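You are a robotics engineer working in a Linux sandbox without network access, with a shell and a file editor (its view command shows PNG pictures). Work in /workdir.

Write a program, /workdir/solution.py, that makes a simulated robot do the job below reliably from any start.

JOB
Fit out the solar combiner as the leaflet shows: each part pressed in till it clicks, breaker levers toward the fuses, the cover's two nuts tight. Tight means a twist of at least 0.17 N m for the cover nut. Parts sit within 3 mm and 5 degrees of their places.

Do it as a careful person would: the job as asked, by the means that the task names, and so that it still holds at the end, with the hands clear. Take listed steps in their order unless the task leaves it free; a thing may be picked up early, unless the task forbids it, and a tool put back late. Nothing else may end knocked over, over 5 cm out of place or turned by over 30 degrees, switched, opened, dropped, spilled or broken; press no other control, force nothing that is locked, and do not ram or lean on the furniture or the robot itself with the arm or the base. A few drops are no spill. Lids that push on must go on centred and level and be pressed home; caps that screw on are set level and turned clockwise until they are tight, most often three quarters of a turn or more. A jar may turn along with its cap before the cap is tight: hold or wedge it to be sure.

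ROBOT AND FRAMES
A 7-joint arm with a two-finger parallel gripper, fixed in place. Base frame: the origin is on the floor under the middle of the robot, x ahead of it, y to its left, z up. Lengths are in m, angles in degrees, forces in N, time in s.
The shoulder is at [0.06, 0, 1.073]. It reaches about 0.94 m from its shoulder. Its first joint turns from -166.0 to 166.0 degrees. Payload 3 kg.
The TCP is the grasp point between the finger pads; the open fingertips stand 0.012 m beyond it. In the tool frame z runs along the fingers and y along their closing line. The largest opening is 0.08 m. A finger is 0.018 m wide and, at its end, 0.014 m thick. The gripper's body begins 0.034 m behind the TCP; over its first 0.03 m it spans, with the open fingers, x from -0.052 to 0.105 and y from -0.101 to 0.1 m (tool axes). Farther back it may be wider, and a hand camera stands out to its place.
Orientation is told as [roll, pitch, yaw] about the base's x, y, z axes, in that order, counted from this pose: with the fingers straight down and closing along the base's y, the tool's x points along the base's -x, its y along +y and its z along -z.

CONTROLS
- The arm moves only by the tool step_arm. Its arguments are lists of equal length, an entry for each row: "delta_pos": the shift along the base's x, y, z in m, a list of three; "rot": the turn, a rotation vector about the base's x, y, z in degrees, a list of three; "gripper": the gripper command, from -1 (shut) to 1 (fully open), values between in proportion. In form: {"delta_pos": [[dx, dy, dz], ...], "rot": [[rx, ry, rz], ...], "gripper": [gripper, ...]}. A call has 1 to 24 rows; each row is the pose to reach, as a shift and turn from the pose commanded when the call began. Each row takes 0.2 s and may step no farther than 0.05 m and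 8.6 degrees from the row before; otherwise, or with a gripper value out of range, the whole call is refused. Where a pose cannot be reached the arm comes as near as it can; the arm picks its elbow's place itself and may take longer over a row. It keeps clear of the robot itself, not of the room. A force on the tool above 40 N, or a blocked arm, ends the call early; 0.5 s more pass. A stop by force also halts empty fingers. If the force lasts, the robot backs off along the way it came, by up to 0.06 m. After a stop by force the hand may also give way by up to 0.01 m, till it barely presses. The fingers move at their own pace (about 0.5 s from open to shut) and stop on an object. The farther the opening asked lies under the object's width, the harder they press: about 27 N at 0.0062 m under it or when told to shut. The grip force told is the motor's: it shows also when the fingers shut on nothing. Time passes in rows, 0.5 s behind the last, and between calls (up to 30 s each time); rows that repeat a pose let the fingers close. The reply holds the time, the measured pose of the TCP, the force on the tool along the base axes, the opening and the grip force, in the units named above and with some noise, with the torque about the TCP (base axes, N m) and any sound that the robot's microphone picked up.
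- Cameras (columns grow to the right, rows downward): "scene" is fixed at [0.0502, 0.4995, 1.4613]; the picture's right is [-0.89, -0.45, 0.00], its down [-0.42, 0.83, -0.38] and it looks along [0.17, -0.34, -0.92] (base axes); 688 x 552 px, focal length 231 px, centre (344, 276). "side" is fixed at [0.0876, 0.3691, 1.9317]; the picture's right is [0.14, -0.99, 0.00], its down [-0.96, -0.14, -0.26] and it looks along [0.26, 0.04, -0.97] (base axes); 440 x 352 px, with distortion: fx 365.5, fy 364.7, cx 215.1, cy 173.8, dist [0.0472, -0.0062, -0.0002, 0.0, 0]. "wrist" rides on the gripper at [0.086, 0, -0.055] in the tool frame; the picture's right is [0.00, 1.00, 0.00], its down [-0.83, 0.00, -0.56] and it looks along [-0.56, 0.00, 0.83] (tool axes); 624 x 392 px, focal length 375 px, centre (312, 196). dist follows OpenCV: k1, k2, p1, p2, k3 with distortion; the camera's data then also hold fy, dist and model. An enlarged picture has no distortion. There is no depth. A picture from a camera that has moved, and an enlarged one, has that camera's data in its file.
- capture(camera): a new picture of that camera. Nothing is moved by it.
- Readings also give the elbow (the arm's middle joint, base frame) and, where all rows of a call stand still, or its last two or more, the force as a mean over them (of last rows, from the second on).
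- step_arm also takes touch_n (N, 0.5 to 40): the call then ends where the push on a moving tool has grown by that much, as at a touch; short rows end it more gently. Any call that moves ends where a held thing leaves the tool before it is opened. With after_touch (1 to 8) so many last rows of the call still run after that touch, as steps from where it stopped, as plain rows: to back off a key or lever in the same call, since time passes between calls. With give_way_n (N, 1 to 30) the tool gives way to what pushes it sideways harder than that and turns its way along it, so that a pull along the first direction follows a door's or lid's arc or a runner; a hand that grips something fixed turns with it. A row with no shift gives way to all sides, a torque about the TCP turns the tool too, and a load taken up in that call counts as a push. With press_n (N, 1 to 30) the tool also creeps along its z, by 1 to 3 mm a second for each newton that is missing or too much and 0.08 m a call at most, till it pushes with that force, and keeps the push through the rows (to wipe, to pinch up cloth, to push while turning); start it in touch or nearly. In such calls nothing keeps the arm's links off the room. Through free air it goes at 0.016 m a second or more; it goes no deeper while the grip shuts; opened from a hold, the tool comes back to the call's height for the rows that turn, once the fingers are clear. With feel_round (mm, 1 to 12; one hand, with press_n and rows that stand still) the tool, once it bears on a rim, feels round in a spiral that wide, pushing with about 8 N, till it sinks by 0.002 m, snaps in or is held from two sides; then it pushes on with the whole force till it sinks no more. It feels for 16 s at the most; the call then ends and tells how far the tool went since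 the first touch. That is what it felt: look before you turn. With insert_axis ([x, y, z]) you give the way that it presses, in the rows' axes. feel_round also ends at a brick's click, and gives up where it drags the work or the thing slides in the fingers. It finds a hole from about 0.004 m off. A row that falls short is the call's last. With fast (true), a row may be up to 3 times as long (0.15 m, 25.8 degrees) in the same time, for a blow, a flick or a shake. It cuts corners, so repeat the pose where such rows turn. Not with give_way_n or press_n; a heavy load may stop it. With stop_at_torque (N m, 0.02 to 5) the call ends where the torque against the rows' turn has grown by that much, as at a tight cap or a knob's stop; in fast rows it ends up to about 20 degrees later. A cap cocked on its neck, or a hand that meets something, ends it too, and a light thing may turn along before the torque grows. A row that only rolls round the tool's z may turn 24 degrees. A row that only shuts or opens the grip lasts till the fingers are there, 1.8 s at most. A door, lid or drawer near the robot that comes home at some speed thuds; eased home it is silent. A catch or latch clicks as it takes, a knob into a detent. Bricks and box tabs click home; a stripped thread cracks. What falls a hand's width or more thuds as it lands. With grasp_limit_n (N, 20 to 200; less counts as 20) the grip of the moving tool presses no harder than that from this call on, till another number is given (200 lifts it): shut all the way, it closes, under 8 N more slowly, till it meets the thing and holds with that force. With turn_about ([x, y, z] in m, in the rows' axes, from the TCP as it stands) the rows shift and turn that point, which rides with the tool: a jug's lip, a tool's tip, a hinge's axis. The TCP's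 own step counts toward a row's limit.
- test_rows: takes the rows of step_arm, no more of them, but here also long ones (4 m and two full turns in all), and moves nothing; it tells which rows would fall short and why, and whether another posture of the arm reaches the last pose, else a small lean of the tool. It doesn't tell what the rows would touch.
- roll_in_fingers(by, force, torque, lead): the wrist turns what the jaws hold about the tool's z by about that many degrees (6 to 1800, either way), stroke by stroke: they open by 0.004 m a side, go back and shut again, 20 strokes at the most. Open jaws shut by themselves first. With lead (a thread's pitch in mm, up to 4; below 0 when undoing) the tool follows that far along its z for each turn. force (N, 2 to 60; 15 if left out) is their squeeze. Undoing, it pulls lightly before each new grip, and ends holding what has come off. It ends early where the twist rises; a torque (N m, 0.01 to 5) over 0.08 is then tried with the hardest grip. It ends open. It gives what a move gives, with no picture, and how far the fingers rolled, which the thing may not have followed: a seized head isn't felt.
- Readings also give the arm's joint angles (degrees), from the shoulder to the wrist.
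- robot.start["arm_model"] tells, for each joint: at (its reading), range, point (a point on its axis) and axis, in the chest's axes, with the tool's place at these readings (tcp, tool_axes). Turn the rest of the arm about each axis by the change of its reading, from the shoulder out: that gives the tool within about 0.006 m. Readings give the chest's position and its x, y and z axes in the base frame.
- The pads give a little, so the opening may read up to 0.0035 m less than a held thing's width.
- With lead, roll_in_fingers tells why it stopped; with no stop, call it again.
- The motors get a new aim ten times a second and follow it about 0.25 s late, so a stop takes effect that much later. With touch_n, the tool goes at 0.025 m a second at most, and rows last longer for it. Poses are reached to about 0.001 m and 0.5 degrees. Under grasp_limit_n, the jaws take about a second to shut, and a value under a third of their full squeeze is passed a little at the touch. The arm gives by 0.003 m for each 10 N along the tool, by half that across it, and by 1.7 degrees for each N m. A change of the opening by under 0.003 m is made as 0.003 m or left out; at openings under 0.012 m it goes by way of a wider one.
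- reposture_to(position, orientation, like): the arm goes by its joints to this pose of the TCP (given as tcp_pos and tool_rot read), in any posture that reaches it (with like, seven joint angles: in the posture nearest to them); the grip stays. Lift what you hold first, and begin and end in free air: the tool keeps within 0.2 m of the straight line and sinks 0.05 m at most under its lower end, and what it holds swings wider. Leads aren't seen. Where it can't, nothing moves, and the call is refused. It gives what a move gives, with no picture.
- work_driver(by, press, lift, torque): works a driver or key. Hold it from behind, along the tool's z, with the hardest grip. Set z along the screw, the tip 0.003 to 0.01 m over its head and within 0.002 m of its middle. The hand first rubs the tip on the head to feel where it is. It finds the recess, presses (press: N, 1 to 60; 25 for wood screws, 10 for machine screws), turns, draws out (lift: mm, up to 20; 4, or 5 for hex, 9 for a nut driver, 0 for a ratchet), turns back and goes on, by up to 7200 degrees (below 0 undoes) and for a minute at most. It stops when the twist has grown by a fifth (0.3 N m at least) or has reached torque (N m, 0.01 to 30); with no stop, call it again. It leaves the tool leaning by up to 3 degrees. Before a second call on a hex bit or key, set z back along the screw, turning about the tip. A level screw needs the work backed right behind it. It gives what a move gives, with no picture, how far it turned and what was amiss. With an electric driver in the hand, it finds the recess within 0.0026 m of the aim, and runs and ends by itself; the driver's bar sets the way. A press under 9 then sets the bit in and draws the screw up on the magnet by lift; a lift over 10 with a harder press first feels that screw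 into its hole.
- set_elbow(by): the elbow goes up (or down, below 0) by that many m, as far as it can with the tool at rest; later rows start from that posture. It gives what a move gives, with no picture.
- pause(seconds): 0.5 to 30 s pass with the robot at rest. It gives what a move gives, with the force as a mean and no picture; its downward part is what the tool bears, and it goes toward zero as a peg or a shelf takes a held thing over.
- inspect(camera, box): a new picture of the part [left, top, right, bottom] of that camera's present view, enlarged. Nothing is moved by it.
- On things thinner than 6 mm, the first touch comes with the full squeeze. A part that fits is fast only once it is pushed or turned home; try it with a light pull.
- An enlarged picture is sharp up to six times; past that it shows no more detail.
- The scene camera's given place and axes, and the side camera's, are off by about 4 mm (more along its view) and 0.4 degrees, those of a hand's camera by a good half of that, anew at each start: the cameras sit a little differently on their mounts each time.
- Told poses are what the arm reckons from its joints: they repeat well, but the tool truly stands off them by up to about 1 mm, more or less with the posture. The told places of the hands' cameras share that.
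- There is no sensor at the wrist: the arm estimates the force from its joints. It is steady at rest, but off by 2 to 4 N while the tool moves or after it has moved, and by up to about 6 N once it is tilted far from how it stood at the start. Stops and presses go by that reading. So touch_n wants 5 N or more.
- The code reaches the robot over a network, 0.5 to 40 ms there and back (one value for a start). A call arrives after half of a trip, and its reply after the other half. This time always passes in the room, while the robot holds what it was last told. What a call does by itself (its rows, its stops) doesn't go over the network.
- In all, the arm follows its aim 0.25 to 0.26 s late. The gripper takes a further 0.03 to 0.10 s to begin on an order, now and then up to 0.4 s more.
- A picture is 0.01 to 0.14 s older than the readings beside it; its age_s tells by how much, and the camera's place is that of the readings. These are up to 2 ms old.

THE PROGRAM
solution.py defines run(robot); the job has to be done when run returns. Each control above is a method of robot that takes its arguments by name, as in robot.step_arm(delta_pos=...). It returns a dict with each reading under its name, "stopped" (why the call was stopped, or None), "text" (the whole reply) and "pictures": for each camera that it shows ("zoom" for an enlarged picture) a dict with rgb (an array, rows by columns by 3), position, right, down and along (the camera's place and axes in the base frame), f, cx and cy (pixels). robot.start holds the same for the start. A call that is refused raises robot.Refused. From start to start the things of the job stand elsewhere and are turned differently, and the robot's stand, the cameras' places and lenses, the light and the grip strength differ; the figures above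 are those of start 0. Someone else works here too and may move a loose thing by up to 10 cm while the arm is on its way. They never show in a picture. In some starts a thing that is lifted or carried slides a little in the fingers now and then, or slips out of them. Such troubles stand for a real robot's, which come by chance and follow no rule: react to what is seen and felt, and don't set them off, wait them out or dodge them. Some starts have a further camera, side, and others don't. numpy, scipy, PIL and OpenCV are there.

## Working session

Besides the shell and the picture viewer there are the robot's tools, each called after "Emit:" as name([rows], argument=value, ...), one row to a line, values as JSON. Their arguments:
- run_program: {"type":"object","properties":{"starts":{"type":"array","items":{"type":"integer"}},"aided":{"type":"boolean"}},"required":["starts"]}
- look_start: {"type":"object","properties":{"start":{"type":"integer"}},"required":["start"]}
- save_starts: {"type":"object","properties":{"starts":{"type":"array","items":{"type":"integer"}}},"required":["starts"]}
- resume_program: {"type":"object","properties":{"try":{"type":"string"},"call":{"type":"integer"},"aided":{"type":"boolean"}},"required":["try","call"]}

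Start 0 reads:
t: 0.0
tcp_pos: [0.404, 0.0737, 1.1305]
tool_rot: [0.1, -0.1, 0.0]
ft_force: [0.0, 0.0, 0.0]
moment: [0.0, 0.0, 0.0]
width: 0.0799
grip_force: 0.1
joint angles: [10.0, -37.6, 1.7, 145.1, 1.2, 72.5, 11.0]
elbow: [-0.0661, -0.0202, 1.374]
chest position: [0.0001, -0.0002, 1.073]
chest axes: [[1.0, 0.0, 0.0], [0.0, 1.0, 0.0], [0.0, 0.0, 1.0]]
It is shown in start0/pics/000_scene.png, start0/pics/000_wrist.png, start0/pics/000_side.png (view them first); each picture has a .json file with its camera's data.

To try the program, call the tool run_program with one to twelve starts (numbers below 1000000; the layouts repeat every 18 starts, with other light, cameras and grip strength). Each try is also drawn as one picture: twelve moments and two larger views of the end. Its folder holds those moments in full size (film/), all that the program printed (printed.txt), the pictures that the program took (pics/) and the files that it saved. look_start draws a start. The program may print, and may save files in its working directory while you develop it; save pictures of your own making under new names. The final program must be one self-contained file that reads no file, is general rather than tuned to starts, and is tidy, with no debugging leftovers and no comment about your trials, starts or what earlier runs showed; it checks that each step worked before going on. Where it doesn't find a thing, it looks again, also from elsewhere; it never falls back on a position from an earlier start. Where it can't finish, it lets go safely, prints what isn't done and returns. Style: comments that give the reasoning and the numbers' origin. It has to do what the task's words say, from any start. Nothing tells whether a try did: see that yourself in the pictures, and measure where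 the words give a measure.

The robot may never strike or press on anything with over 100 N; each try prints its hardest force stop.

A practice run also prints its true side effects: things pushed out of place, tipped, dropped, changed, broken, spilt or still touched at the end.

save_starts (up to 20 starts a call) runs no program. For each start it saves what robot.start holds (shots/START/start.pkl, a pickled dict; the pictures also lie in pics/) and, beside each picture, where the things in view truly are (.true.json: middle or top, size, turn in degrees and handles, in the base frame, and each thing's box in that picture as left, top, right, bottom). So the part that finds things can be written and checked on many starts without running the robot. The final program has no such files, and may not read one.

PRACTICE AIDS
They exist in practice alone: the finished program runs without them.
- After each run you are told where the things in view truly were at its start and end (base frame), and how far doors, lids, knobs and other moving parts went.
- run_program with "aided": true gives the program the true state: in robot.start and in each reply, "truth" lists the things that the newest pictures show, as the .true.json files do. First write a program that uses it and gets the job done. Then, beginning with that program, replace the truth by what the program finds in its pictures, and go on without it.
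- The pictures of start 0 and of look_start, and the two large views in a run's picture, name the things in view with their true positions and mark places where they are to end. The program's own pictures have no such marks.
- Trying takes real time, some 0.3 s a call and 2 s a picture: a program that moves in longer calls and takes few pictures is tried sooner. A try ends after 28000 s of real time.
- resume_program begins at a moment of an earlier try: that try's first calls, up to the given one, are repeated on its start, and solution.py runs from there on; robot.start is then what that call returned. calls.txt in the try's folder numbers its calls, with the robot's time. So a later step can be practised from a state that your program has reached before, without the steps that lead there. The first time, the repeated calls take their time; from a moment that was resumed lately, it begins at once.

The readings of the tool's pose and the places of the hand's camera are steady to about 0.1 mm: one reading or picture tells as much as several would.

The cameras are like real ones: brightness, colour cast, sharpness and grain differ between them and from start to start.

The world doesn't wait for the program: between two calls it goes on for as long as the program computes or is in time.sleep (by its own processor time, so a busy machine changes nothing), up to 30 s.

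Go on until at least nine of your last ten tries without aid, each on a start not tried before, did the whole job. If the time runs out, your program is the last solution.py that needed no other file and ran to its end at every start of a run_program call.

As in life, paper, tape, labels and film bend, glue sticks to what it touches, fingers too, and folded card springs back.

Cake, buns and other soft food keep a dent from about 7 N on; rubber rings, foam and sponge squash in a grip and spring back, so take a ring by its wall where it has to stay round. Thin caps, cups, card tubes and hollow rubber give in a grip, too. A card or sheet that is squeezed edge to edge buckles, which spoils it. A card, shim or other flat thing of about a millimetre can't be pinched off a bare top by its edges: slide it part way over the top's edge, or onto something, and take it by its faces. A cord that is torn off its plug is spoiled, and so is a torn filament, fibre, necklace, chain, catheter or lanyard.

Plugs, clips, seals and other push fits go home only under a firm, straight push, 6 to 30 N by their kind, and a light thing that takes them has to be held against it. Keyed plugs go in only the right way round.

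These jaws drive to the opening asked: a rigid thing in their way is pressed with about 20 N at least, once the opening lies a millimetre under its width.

```bash
cd /workdir; ls -laR . | head -50; cat start0/pics/*.json; nproc; free -g; python3 -c "import numpy, scipy, cv2, PIL; print(numpy.__version__, scipy.__version__, cv2.__version__, PIL.__version__)"; python3 --version
```

```text
.:
total 16
drwxr-xr-x  4 agent agent 4096 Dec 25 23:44 .
drwxr-xr-x 22 root  root  4096 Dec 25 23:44 ..
drwxr-xr-x  2 agent agent 4096 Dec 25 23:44 pics
drwxr-xr-x  3 agent agent 4096 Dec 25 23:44 start0

./pics:
total 8
drwxr-xr-x 2 agent agent 4096 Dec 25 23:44 .
drwxr-xr-x 4 agent agent 4096 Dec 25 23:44 ..

./start0:
total 12
drwxr-xr-x 3 agent agent 4096 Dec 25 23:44 .
drwxr-xr-x 4 agent agent 4096 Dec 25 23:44 ..
drwxr-xr-x 2 agent agent 4096 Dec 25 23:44 pics

./start0/pics:
total 1104
drwxr-xr-x 2 agent agent   4096 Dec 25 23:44 .
drwxr-xr-x 3 agent agent   4096 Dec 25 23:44 ..
-rw-r--r-- 1 agent agent    199 Jan  1  1970 000_scene.json
-rw-r--r-- 1 agent agent 582045 Jan  1  1970 000_scene.png
-rw-r--r-- 1 agent agent    274 Jan  1  1970 000_side.json
-rw-r--r-- 1 agent agent 219095 Jan  1  1970 000_side.png
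-rw-r--r-- 1 agent agent    194 Jan  1  1970 000_wrist.json
-rw-r--r-- 1 agent agent 300628 Jan  1  1970 000_wrist.png
{"position": [0.0502, 0.4995, 1.4613], "right": [-0.8933, -0.4494, 0.0], "down": [-0.4157, 0.8263, -0.3801], "along": [0.1708, -0.3396, -0.9249], "f": 230.6, "cx": 344.0, "cy": 276.0, "age_s": 0.091}{"position": [0.0876, 0.3691, 1.9317], "right": [0.1405, -0.9901, 0.0], "down": [-0.9559, -0.1357, -0.2607], "along": [0.2581, 0.0366, -0.9654], "f": 365.5, "cx": 215.1, "cy": 173.8, "fy": 364.7, "dist": [0.0472, -0.0062, -0.0002, 0.0, 0], "model": "radial", "age_s": 0.123}{"position": [0.3182, 0.0735, 1.1855], "right": [-0.0001, 1.0, 0.0012], "down": [0.8267, -0.0006, 0.5627], "along": [0.5627, 0.001, -0.8267], "f": 374.6, "cx": 312.0, "cy": 196.0, "age_s": 0.02}2
               total        used        free      shared  buff/cache   available
Mem:               3           0           3           0           0           3
Swap:              0           0           0
2.3.5 1.16.1 4.12.0 12.3.0
Python 3.13.15
```

View /workdir/start0/pics/000_scene.png

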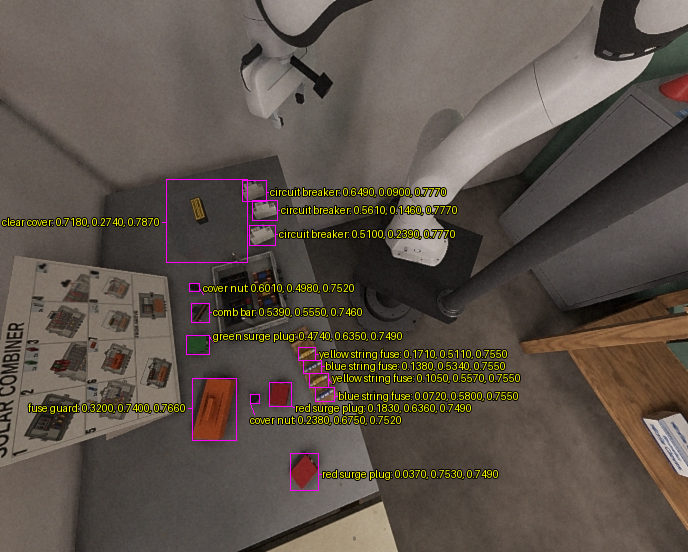

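View /workdir/start0/pics/000_wrist.png

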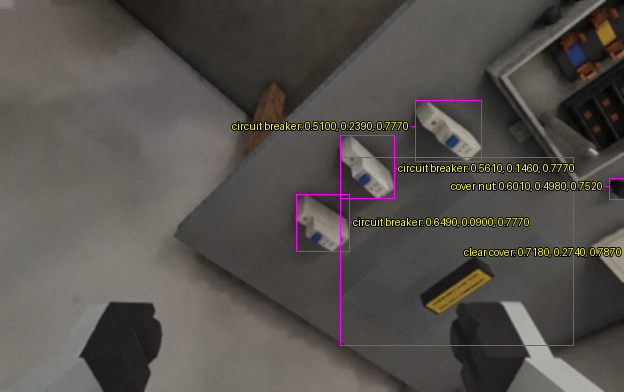

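View /workdir/start0/pics/000_side.png

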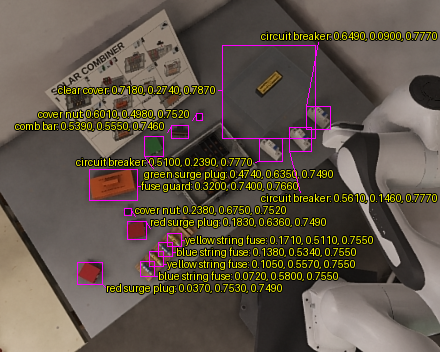

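Emit:
save_starts(starts=[0,1,2,3,4,5,6,7,8,9,10,11,12,13,14,15,16,17])

```text
shots/0: start.pkl, pics/000_scene.true.json, pics/000_wrist.true.json, pics/000_side.true.json
shots/1: start.pkl, pics/000_scene.true.json, pics/000_wrist.true.json, pics/000_side.true.json
shots/2: start.pkl, pics/000_scene.true.json, pics/000_wrist.true.json, pics/000_side.true.json
shots/3: start.pkl, pics/000_scene.true.json, pics/000_wrist.true.json, pics/000_side.true.json
shots/4: start.pkl, pics/000_scene.true.json, pics/000_wrist.true.json, pics/000_side.true.json
shots/5: start.pkl, pics/000_scene.true.json, pics/000_wrist.true.json, pics/000_side.true.json
shots/6: start.pkl, pics/000_scene.true.json, pics/000_wrist.true.json, pics/000_side.true.json
shots/7: start.pkl, pics/000_scene.true.json, pics/000_wrist.true.json, pics/000_side.true.json
shots/8: start.pkl, pics/000_scene.true.json, pics/000_wrist.true.json, pics/000_side.true.json
shots/9: start.pkl, pics/000_scene.true.json, pics/000_wrist.true.json, pics/000_side.true.json
shots/10: start.pkl, pics/000_scene.true.json, pics/000_wrist.true.json, pics/000_side.true.json
shots/11: start.pkl, pics/000_scene.true.json, pics/000_wrist.true.json, pics/000_side.true.json
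shots/12: start.pkl, pics/000_scene.true.json, pics/000_wrist.true.json, pics/000_side.true.json
shots/13: start.pkl, pics/000_scene.true.json, pics/000_wrist.true.json, pics/000_side.true.json
shots/14: start.pkl, pics/000_scene.true.json, pics/000_wrist.true.json, pics/000_side.true.json
shots/15: start.pkl, pics/000_scene.true.json, pics/000_wrist.true.json, pics/000_side.true.json
shots/16: start.pkl, pics/000_scene.true.json, pics/000_wrist.true.json, pics/000_side.true.json
shots/17: start.pkl, pics/000_scene.true.json, pics/000_wrist.true.json, pics/000_side.true.json
```

```bash
cd /workdir; ls -R shots/0; cat shots/0/pics/000_scene.true.json; echo; python3 -c "
import pickle
d=pickle.load(open('shots/0/start.pkl','rb'))
for k,v in d.items():
    if k=='pictures':
        for c,p in v.items(): print(c,{a:(b if a!='rgb' else b.shape) for a,b in p.items()})
    else: print(k,v)
"
```

```text
shots/0:
pics
start.pkl

shots/0/pics:
000_scene.json
000_scene.png
000_scene.true.json
000_side.json
000_side.png
000_side.true.json
000_wrist.json
000_wrist.png
000_wrist.true.json
{"time_s": 0.0, "things": [{"name": "clear cover", "centre": [0.718, 0.274, 0.787], "size": [0.248, 0.202, 0.095], "yaw": -38.0, "tilt": 0, "foot_top_z": [0.74, 0.834], "box": [166, 179, 247, 262]}, {"name": "blue string fuse", "centre": [0.072, 0.58, 0.755], "size": [0.014, 0.051, 0.014], "yaw": -35.0, "tilt": 9, "foot_top_z": [0.747, 0.763], "box": [315, 387, 334, 401]}, {"name": "yellow string fuse", "centre": [0.105, 0.557, 0.755], "size": [0.014, 0.051, 0.014], "yaw": -35.0, "tilt": 9, "foot_top_z": [0.747, 0.763], "box": [309, 373, 328, 387]}, {"name": "yellow string fuse", "centre": [0.171, 0.511, 0.755], "size": [0.014, 0.051, 0.014], "yaw": -35.0, "tilt": 9, "foot_top_z": [0.747, 0.763],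 "box": [298, 347, 315, 360]}, {"name": "blue string fuse", "centre": [0.138, 0.534, 0.755], "size": [0.014, 0.051, 0.014], "yaw": -35.0, "tilt": 9, "foot_top_z": [0.747, 0.763], "box": [303, 360, 321, 373]}, {"name": "fuse guard", "centre": [0.32, 0.74, 0.766], "size": [0.138, 0.066, 0.052], "yaw": -67.0, "tilt": 0, "foot_top_z": [0.74, 0.792], "box": [192, 378, 236, 440]}, {"name": "red surge plug", "centre": [0.183, 0.636, 0.749], "size": [0.018, 0.045, 0.054], "yaw": 110.0, "tilt": 90, "foot_top_z": [0.74, 0.758], "box": [269, 382, 291, 406]}, {"name": "circuit breaker", "centre": [0.51, 0.239, 0.777], "size": [0.018, 0.078, 0.074], "yaw": -34.0, "tilt": 0, "foot_top_z": [0.74, 0.814], "box": [249, 225, 275, 245]}, {"name": "green surge plug", "centre": [0.474, 0.635, 0.749], "size": [0.018, 0.045, 0.054], "yaw": 36.0, "tilt": 90, "foot_top_z": [0.74, 0.758], "box": [186, 335, 209, 354]}, {"name": "circuit breaker", "centre": [0.561, 0.146, 0.777], "size": [0.018, 0.078, 0.074], "yaw": -44.0, "tilt": 0, "foot_top_z": [0.74, 0.814], "box": [252, 200, 277, 220]}, {"name": "red surge plug", "centre": [0.037, 0.753, 0.749], "size": [0.018, 0.045, 0.054], "yaw": 72.0, "tilt": 90, "foot_top_z": [0.74, 0.758], "box": [290, 453, 318, 490]}, {"name": "circuit breaker", "centre": [0.649, 0.09, 0.777], "size": [0.018, 0.078, 0.074], "yaw": -37.0, "tilt": 0, "foot_top_z": [0.74, 0.814], "box": [242, 180, 266, 201]}, {"name": "comb bar", "centre": [0.539, 0.555, 0.746], "size": [0.058, 0.012, 0.043], "yaw": 95.0, "tilt": 90, "foot_top_z": [0.74, 0.752], "box": [191, 303, 209, 322]}, {"name": "cover nut", "centre": [0.238, 0.675, 0.752], "size": [0.022, 0.022, 0.024], "yaw": -97.0, "tilt": 0, "foot_top_z": [0.74, 0.764], "box": [250, 394, 259, 403]}, {"name": "cover nut", "centre":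 [0.601, 0.498, 0.752], "size": [0.022, 0.022, 0.024], "yaw": -116.0, "tilt": 0, "foot_top_z": [0.74, 0.764], "box": [189, 283, 199, 291]}]}
stopped None
text t: 0.0
tcp_pos: [0.404, 0.0737, 1.1305]
tool_rot: [0.1, -0.1, 0.0]
ft_force: [0.0, 0.0, 0.0]
moment: [0.0, 0.0, 0.0]
width: 0.0799
grip_force: 0.1
joint angles: [10.0, -37.6, 1.7, 145.1, 1.2, 72.5, 11.0]
elbow: [-0.0661, -0.0202, 1.374]
chest position: [0.0001, -0.0002, 1.073]
chest axes: [[1.0, 0.0, 0.0], [0.0, 1.0, 0.0], [0.0, 0.0, 1.0]]
t 0.0
tcp_pos [0.404, 0.0737, 1.1305]
tool_rot [0.1, -0.1, 0.0]
ft_force [0.0, 0.0, 0.0]
moment [0.0, 0.0, 0.0]
width 0.0799
grip_force 0.1
joint angles [10.0, -37.6, 1.7, 145.1, 1.2, 72.5, 11.0]
elbow [-0.0661, -0.0202, 1.374]
chest position [0.0001, -0.0002, 1.073]
chest axes [[1.0, 0.0, 0.0], [0.0, 1.0, 0.0], [0.0, 0.0, 1.0]]
scene {'position': array([0.0502, 0.4995, 1.4613]), 'right': array([-0.8933, -0.4494,  0.    ]), 'down': array([-0.4157,  0.8263, -0.3801]), 'along': array([ 0.1708, -0.3396, -0.9249]), 'f': 230.6, 'cx': 344.0, 'cy': 276.0, 'age_s': 0.091, 'rgb': (552, 688, 3)}
wrist {'position': array([0.3182, 0.0735, 1.1855]), 'right': array([-1.0e-04,  1.0e+00,  1.2e-03]), 'down': array([ 8.267e-01, -6.000e-04,  5.627e-01]), 'along': array([ 0.5627,  0.001 , -0.8267]), 'f': 374.6, 'cx': 312.0, 'cy': 196.0, 'age_s': 0.02, 'rgb': (392, 624, 3)}
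side {'position': array([0.0876, 0.3691, 1.9317]), 'right': array([ 0.1405, -0.9901,  0.    ]), 'down': array([-0.9559, -0.1357, -0.2607]), 'along': array([ 0.2581,  0.0366, -0.9654]), 'f': 365.5, 'cx': 215.1, 'cy': 173.8, 'fy': 364.7, 'dist': array([ 0.0472, -0.0062, -0.0002,  0.    ,  0.    ]), 'model': 'radial', 'age_s': 0.123, 'rgb': (352, 440, 3)}
arm_model {'at': [9.96, -37.63, 1.75, 145.07, 1.19, 72.49, 11.02], 'range': [[-164.0, 164.0], [-99.0, 99.0], [-164.0, 164.0], [6.0, 174.0], [-164.0, 164.0], [-33.0, 179.0], [-209.0, 119.0]], 'point': [[0.06, 0.0, 0.0], [0.06, 0.0, 0.0], [-0.13, -0.0334, 0.2503], [-0.0662, -0.0196, 0.3006], [0.3174, 0.0567, 0.2642], [0.3174, 0.0567, 0.2642], [0.4039, 0.0736, 0.1573]], 'axis': [[0.0, 0.0, 1.0], [-0.1729, 0.9849, 0.0], [-0.6014, -0.1056, 0.7919], [-0.1966, 0.9803, -0.0186], [0.9365, 0.1821, -0.2998], [-0.1906, 0.9817, 0.0012], [0.0009, 0.0014, -1.0]], 'slides': [False, False, False, False, False, False, False], 'tcp': [0.404, 0.0737, 0.0573], 'tool_axes': [[-1.0, 0.0006, -0.0009], [0.0006, 1.0, 0.0014], [0.0009, 0.0014, -1.0]]}
```

```bash
cd /workdir; mkdir -p v; cat > mont.py <<'E'
import sys,cv2,numpy as np
def mont(files,cols,scale=1.0,out='v/m.png',label=True):
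    ims=[cv2.imread(f) if isinstance(f,str) else f for f in files]
    ims=[cv2.resize(i,None,fx=scale,fy=scale,interpolation=cv2.INTER_AREA if scale<1 else cv2.INTER_CUBIC) for i in ims]
    h=max(i.shape[0] for i in ims);w=max(i.shape[1] for i in ims)
    rows=(len(ims)+cols-1)//cols
    M=np.zeros((rows*h,cols*w,3),np.uint8)
    for k,i in enumerate(ims):
        r,c=divmod(k,cols);M[r*h:r*h+i.shape[0],c*w:c*w+i.shape[1]]=i
        if label and isinstance(files[k],str): cv2.putText(M,files[k][-34:],(c*w+3,r*h+12),0,0.4,(0,255,255),1)
    cv2.imwrite(out,M)
if __name__=='__main__':
    mont(sys.argv[4:],int(sys.argv[1]),float(sys.argv[2]),sys.argv[3])
E
python3 mont.py 3 1 v/m.png shots/{0,1,2,3,4,5}/pics/000_scene.png
python3 - <<'E'
import pickle,json,numpy as np
for s in range(18):
    d=pickle.load(open(f'shots/{s}/start.pkl','rb'))
    print(s,d['tcp_pos'],d['tool_rot'],d['chest position'],list(d['pictures']),{c:(p['rgb'].shape,p['f'],np.round(p['position'],2).tolist(), 'dist' in p) for c,p in d['pictures'].items()})
E
```

```text
0 [0.404, 0.0737, 1.1305] [0.1, -0.1, 0.0] [0.0001, -0.0002, 1.073] ['scene', 'wrist', 'side'] {'scene': ((552, 688, 3), 230.6, [0.05, 0.5, 1.46], False), 'wrist': ((392, 624, 3), 374.6, [0.32, 0.07, 1.19], False), 'side': ((352, 440, 3), 365.5, [0.09, 0.37, 1.93], True)}
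1 [0.4526, 0.0084, 1.0278] [0.0, 0.0, 0.0] [0.0001, -0.0001, 1.073] ['scene', 'wrist', 'side'] {'scene': ((552, 688, 3), 230.6, [0.22, 0.5, 1.46], False), 'wrist': ((392, 624, 3), 374.6, [0.37, 0.01, 1.08], False), 'side': ((352, 440, 3), 426.7, [0.13, 0.23, 1.92], True)}
2 [0.0733, 0.4642, 1.0837] [0.0, 0.0, 0.0] [0.0001, 0.0001, 1.073] ['scene', 'wrist', 'side'] {'scene': ((552, 688, 3), 295.7, [0.22, 0.5, 1.46], False), 'wrist': ((392, 624, 3), 374.6, [-0.01, 0.46, 1.14], False), 'side': ((352, 440, 3), 361.5, [0.39, 0.02, 1.89], True)}
3 [0.1453, 0.3888, 1.0299] [0.0, 0.0, 0.0] [0.0001, 0.0, 1.073] ['scene', 'wrist', 'side'] {'scene': ((552, 688, 3), 265.7, [0.22, 0.65, 1.3], False), 'wrist': ((392, 624, 3), 374.6, [0.06, 0.39, 1.09], False), 'side': ((352, 440, 3), 381.6, [0.4, 0.02, 1.92], True)}
4 [0.4111, -0.0124, 1.0706] [0.0, 0.0, 0.0] [-0.0002, 0.0001, 1.073] ['scene', 'wrist', 'side'] {'scene': ((552, 688, 3), 350.5, [0.4, 0.5, 1.46], False), 'wrist': ((392, 624, 3), 374.6, [0.33, -0.01, 1.13], False), 'side': ((352, 440, 3), 401.7, [0.38, -0.03, 1.92], True)}
5 [0.432, 0.2209, 1.091] [0.0, 0.0, 0.0] [-0.0002, 0.0001, 1.073] ['scene', 'wrist', 'side'] {'scene': ((552, 688, 3), 319.1, [0.05, 0.65, 1.46], False), 'wrist': ((392, 624, 3), 374.6, [0.35, 0.22, 1.15], False), 'side': ((352, 440, 3), 426.8, [0.21, -0.2, 1.89], True)}
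6 [0.4205, -0.2423, 1.0533] [0.0, 0.0, 0.0] [-0.0001, 0.0002, 1.073] ['scene', 'wrist', 'side'] {'scene': ((552, 688, 3), 300.8, [0.05, 0.5, 1.3], False), 'wrist': ((392, 624, 3), 374.6, [0.33, -0.24, 1.11], False), 'side': ((352, 440, 3), 352.0, [0.61, 0.03, 1.97], True)}
7 [0.1975, 0.4233, 1.0331] [0.0, 0.0, 0.0] [-0.0, 0.0, 1.0731] ['scene', 'wrist', 'side'] {'scene': ((552, 688, 3), 321.3, [0.22, 0.65, 1.46], False), 'wrist': ((392, 624, 3), 374.6, [0.11, 0.42, 1.09], False), 'side': ((352, 440, 3), 336.7, [0.16, 0.29, 1.89], True)}
8 [0.3086, 0.4671, 1.0801] [0.0, 0.0, 0.0] [-0.0002, 0.0, 1.0729] ['scene', 'wrist', 'side'] {'scene': ((552, 688, 3), 230.6, [0.05, 0.65, 1.3], False), 'wrist': ((392, 624, 3), 374.6, [0.22, 0.47, 1.14], False), 'side': ((352, 440, 3), 364.5, [0.53, 0.64, 1.93], True)}
9 [0.3612, 0.3803, 1.0519] [0.0, 0.0, -0.1] [-0.0001, 0.0001, 1.0729] ['scene', 'wrist', 'side'] {'scene': ((552, 688, 3), 308.8, [0.05, 0.65, 1.3], False), 'wrist': ((392, 624, 3), 374.6, [0.28, 0.38, 1.11], False), 'side': ((352, 440, 3), 351.8, [0.36, 0.03, 1.91], True)}
10 [0.435, 0.2161, 1.0307] [0.0, 0.0, 0.0] [0.0001, -0.0002, 1.0728] ['scene', 'wrist', 'side'] {'scene': ((552, 688, 3), 239.7, [0.4, 0.5, 1.46], False), 'wrist': ((392, 624, 3), 374.6, [0.35, 0.22, 1.09], False), 'side': ((352, 440, 3), 367.4, [0.37, 0.2, 1.95], True)}
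11 [0.362, 0.1457, 1.0405] [0.0, 0.1, -0.1] [0.0001, -0.0001, 1.0731] ['scene', 'wrist', 'side'] {'scene': ((552, 688, 3), 257.7, [0.4, 0.65, 1.46], False), 'wrist': ((392, 624, 3), 374.6, [0.28, 0.15, 1.1], False), 'side': ((352, 440, 3), 387.8, [0.21, 0.16, 1.9], True)}
12 [0.3868, 0.1376, 1.122] [-0.2, 0.0, 0.0] [0.0, 0.0, 1.0729] ['scene', 'wrist', 'side'] {'scene': ((552, 688, 3), 269.9, [0.4, 0.65, 1.46], False), 'wrist': ((392, 624, 3), 374.6, [0.3, 0.14, 1.18], False), 'side': ((352, 440, 3), 403.8, [0.15, 0.41, 1.88], True)}
13 [-0.0327, 0.4949, 1.0373] [-0.1, 0.1, 0.0] [0.0002, 0.0, 1.073] ['scene', 'wrist', 'side'] {'scene': ((552, 688, 3), 255.6, [0.22, 0.5, 1.46], False), 'wrist': ((392, 624, 3), 374.6, [-0.12, 0.5, 1.09], False), 'side': ((352, 440, 3), 337.4, [0.35, 0.13, 1.84], True)}
14 [0.0117, 0.5357, 1.0961] [0.0, 0.0, 0.0] [0.0, 0.0003, 1.073] ['scene', 'wrist', 'side'] {'scene': ((552, 688, 3), 265.4, [0.4, 0.65, 1.46], False), 'wrist': ((392, 624, 3), 374.6, [-0.07, 0.54, 1.15], False), 'side': ((352, 440, 3), 432.6, [0.17, 0.15, 1.99], True)}
15 [0.0158, 0.444, 1.0314] [0.0, 0.0, 0.0] [-0.0001, 0.0002, 1.073] ['scene', 'wrist', 'side'] {'scene': ((552, 688, 3), 267.5, [0.05, 0.65, 1.46], False), 'wrist': ((392, 624, 3), 374.6, [-0.07, 0.44, 1.09], False), 'side': ((352, 440, 3), 416.0, [0.19, 0.23, 1.95], True)}
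16 [0.2478, -0.2937, 1.0636] [0.0, 0.0, 0.0] [0.0001, -0.0002, 1.0731] ['scene', 'wrist', 'side'] {'scene': ((552, 688, 3), 266.4, [0.4, -0.65, 1.3], False), 'wrist': ((392, 624, 3), 374.6, [0.16, -0.29, 1.12], False), 'side': ((352, 440, 3), 473.3, [0.15, -0.0, 2.23], True)}
17 [0.4342, 0.2632, 1.0301] [0.0, -0.1, 0.1] [-0.0, 0.0001, 1.0727] ['scene', 'wrist', 'side'] {'scene': ((552, 688, 3), 244.3, [0.4, 0.65, 1.3], False), 'wrist': ((392, 624, 3), 374.6, [0.35, 0.26, 1.08], False), 'side': ((352, 440, 3), 365.6, [0.52, 0.46, 1.96], True)}
```

View /workdir/v/m.png

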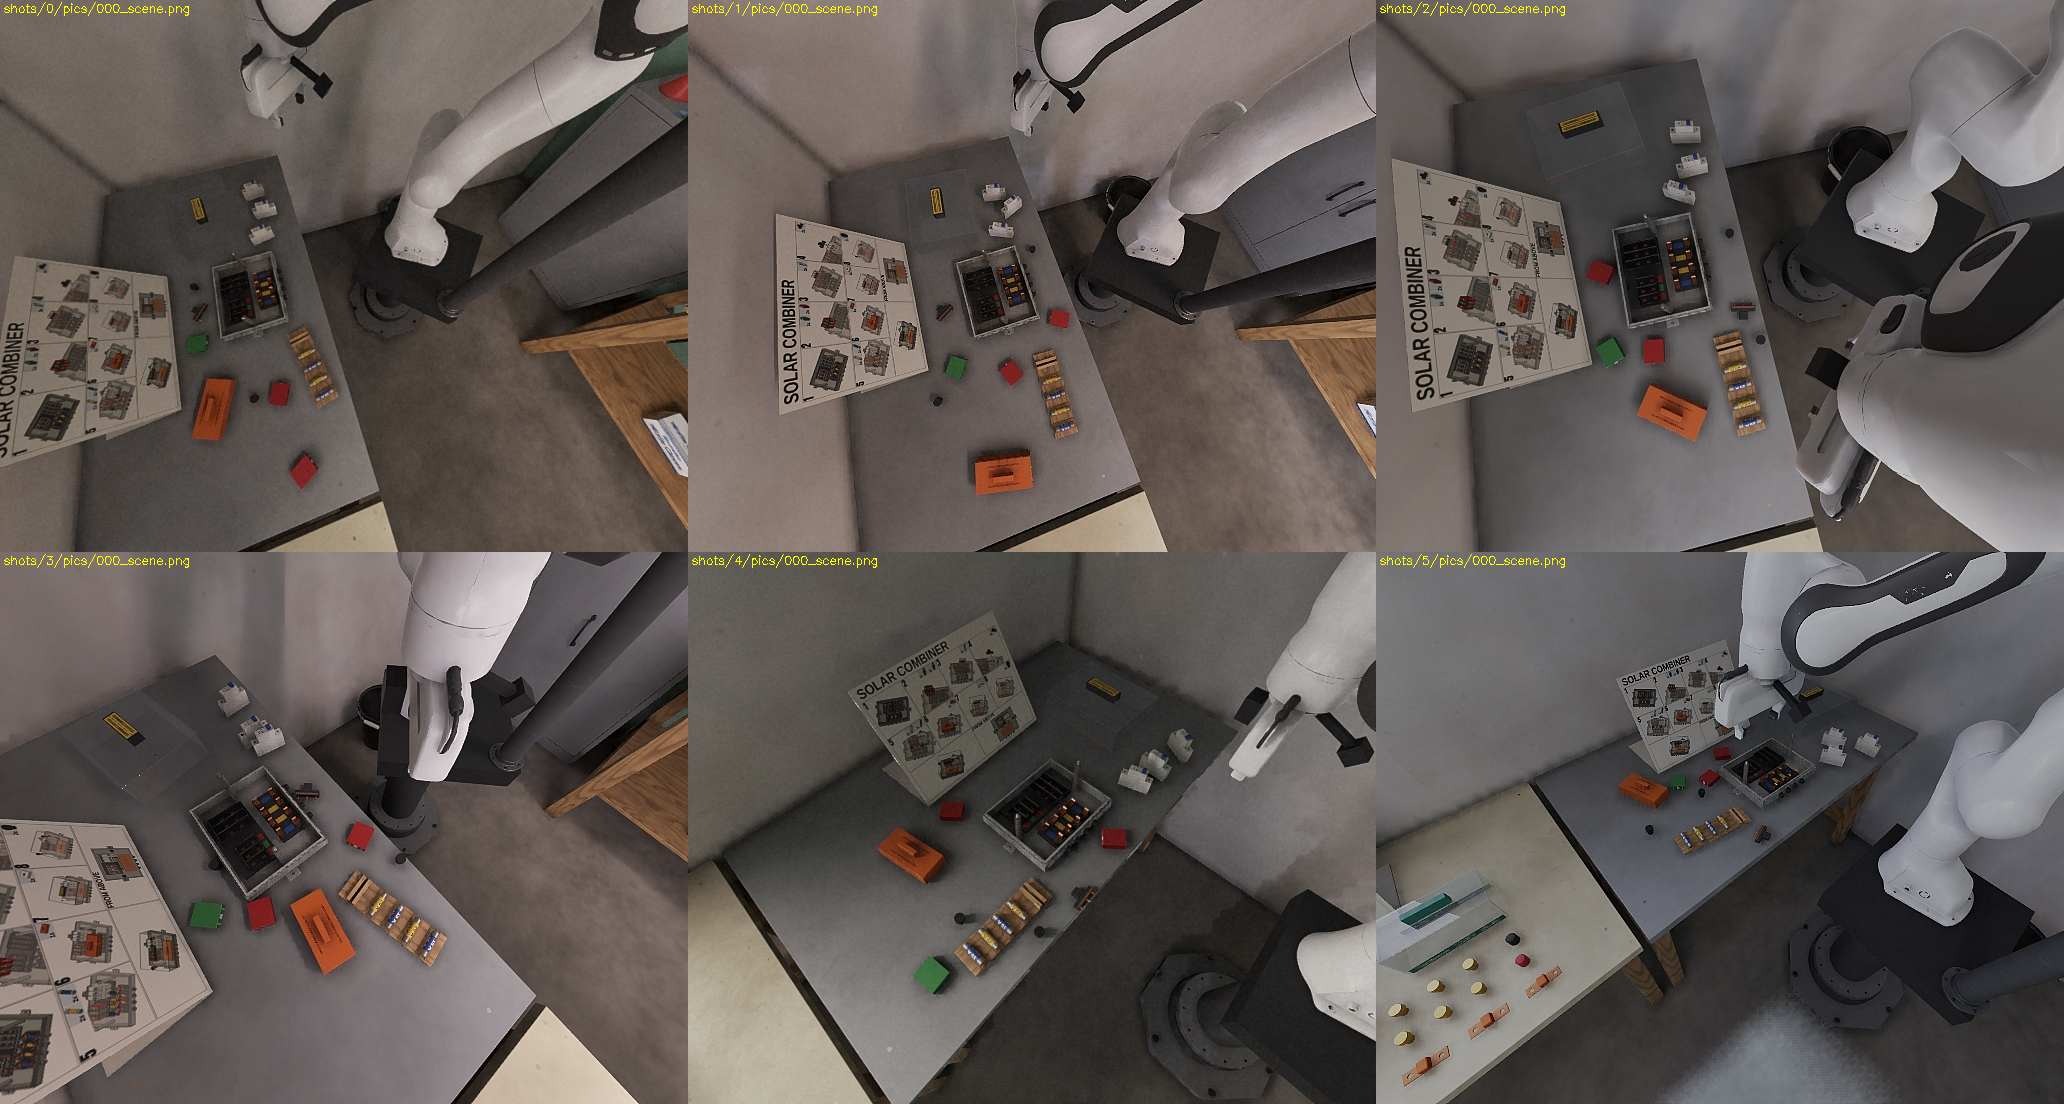

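```bash
cd /workdir; python3 mont.py 3 1 v/m.png shots/{6,7,8,9,10,11}/pics/000_scene.png; python3 mont.py 3 1 v/m2.png shots/{12,13,14,15,16,17}/pics/000_scene.png
```

```text
(no output)
```

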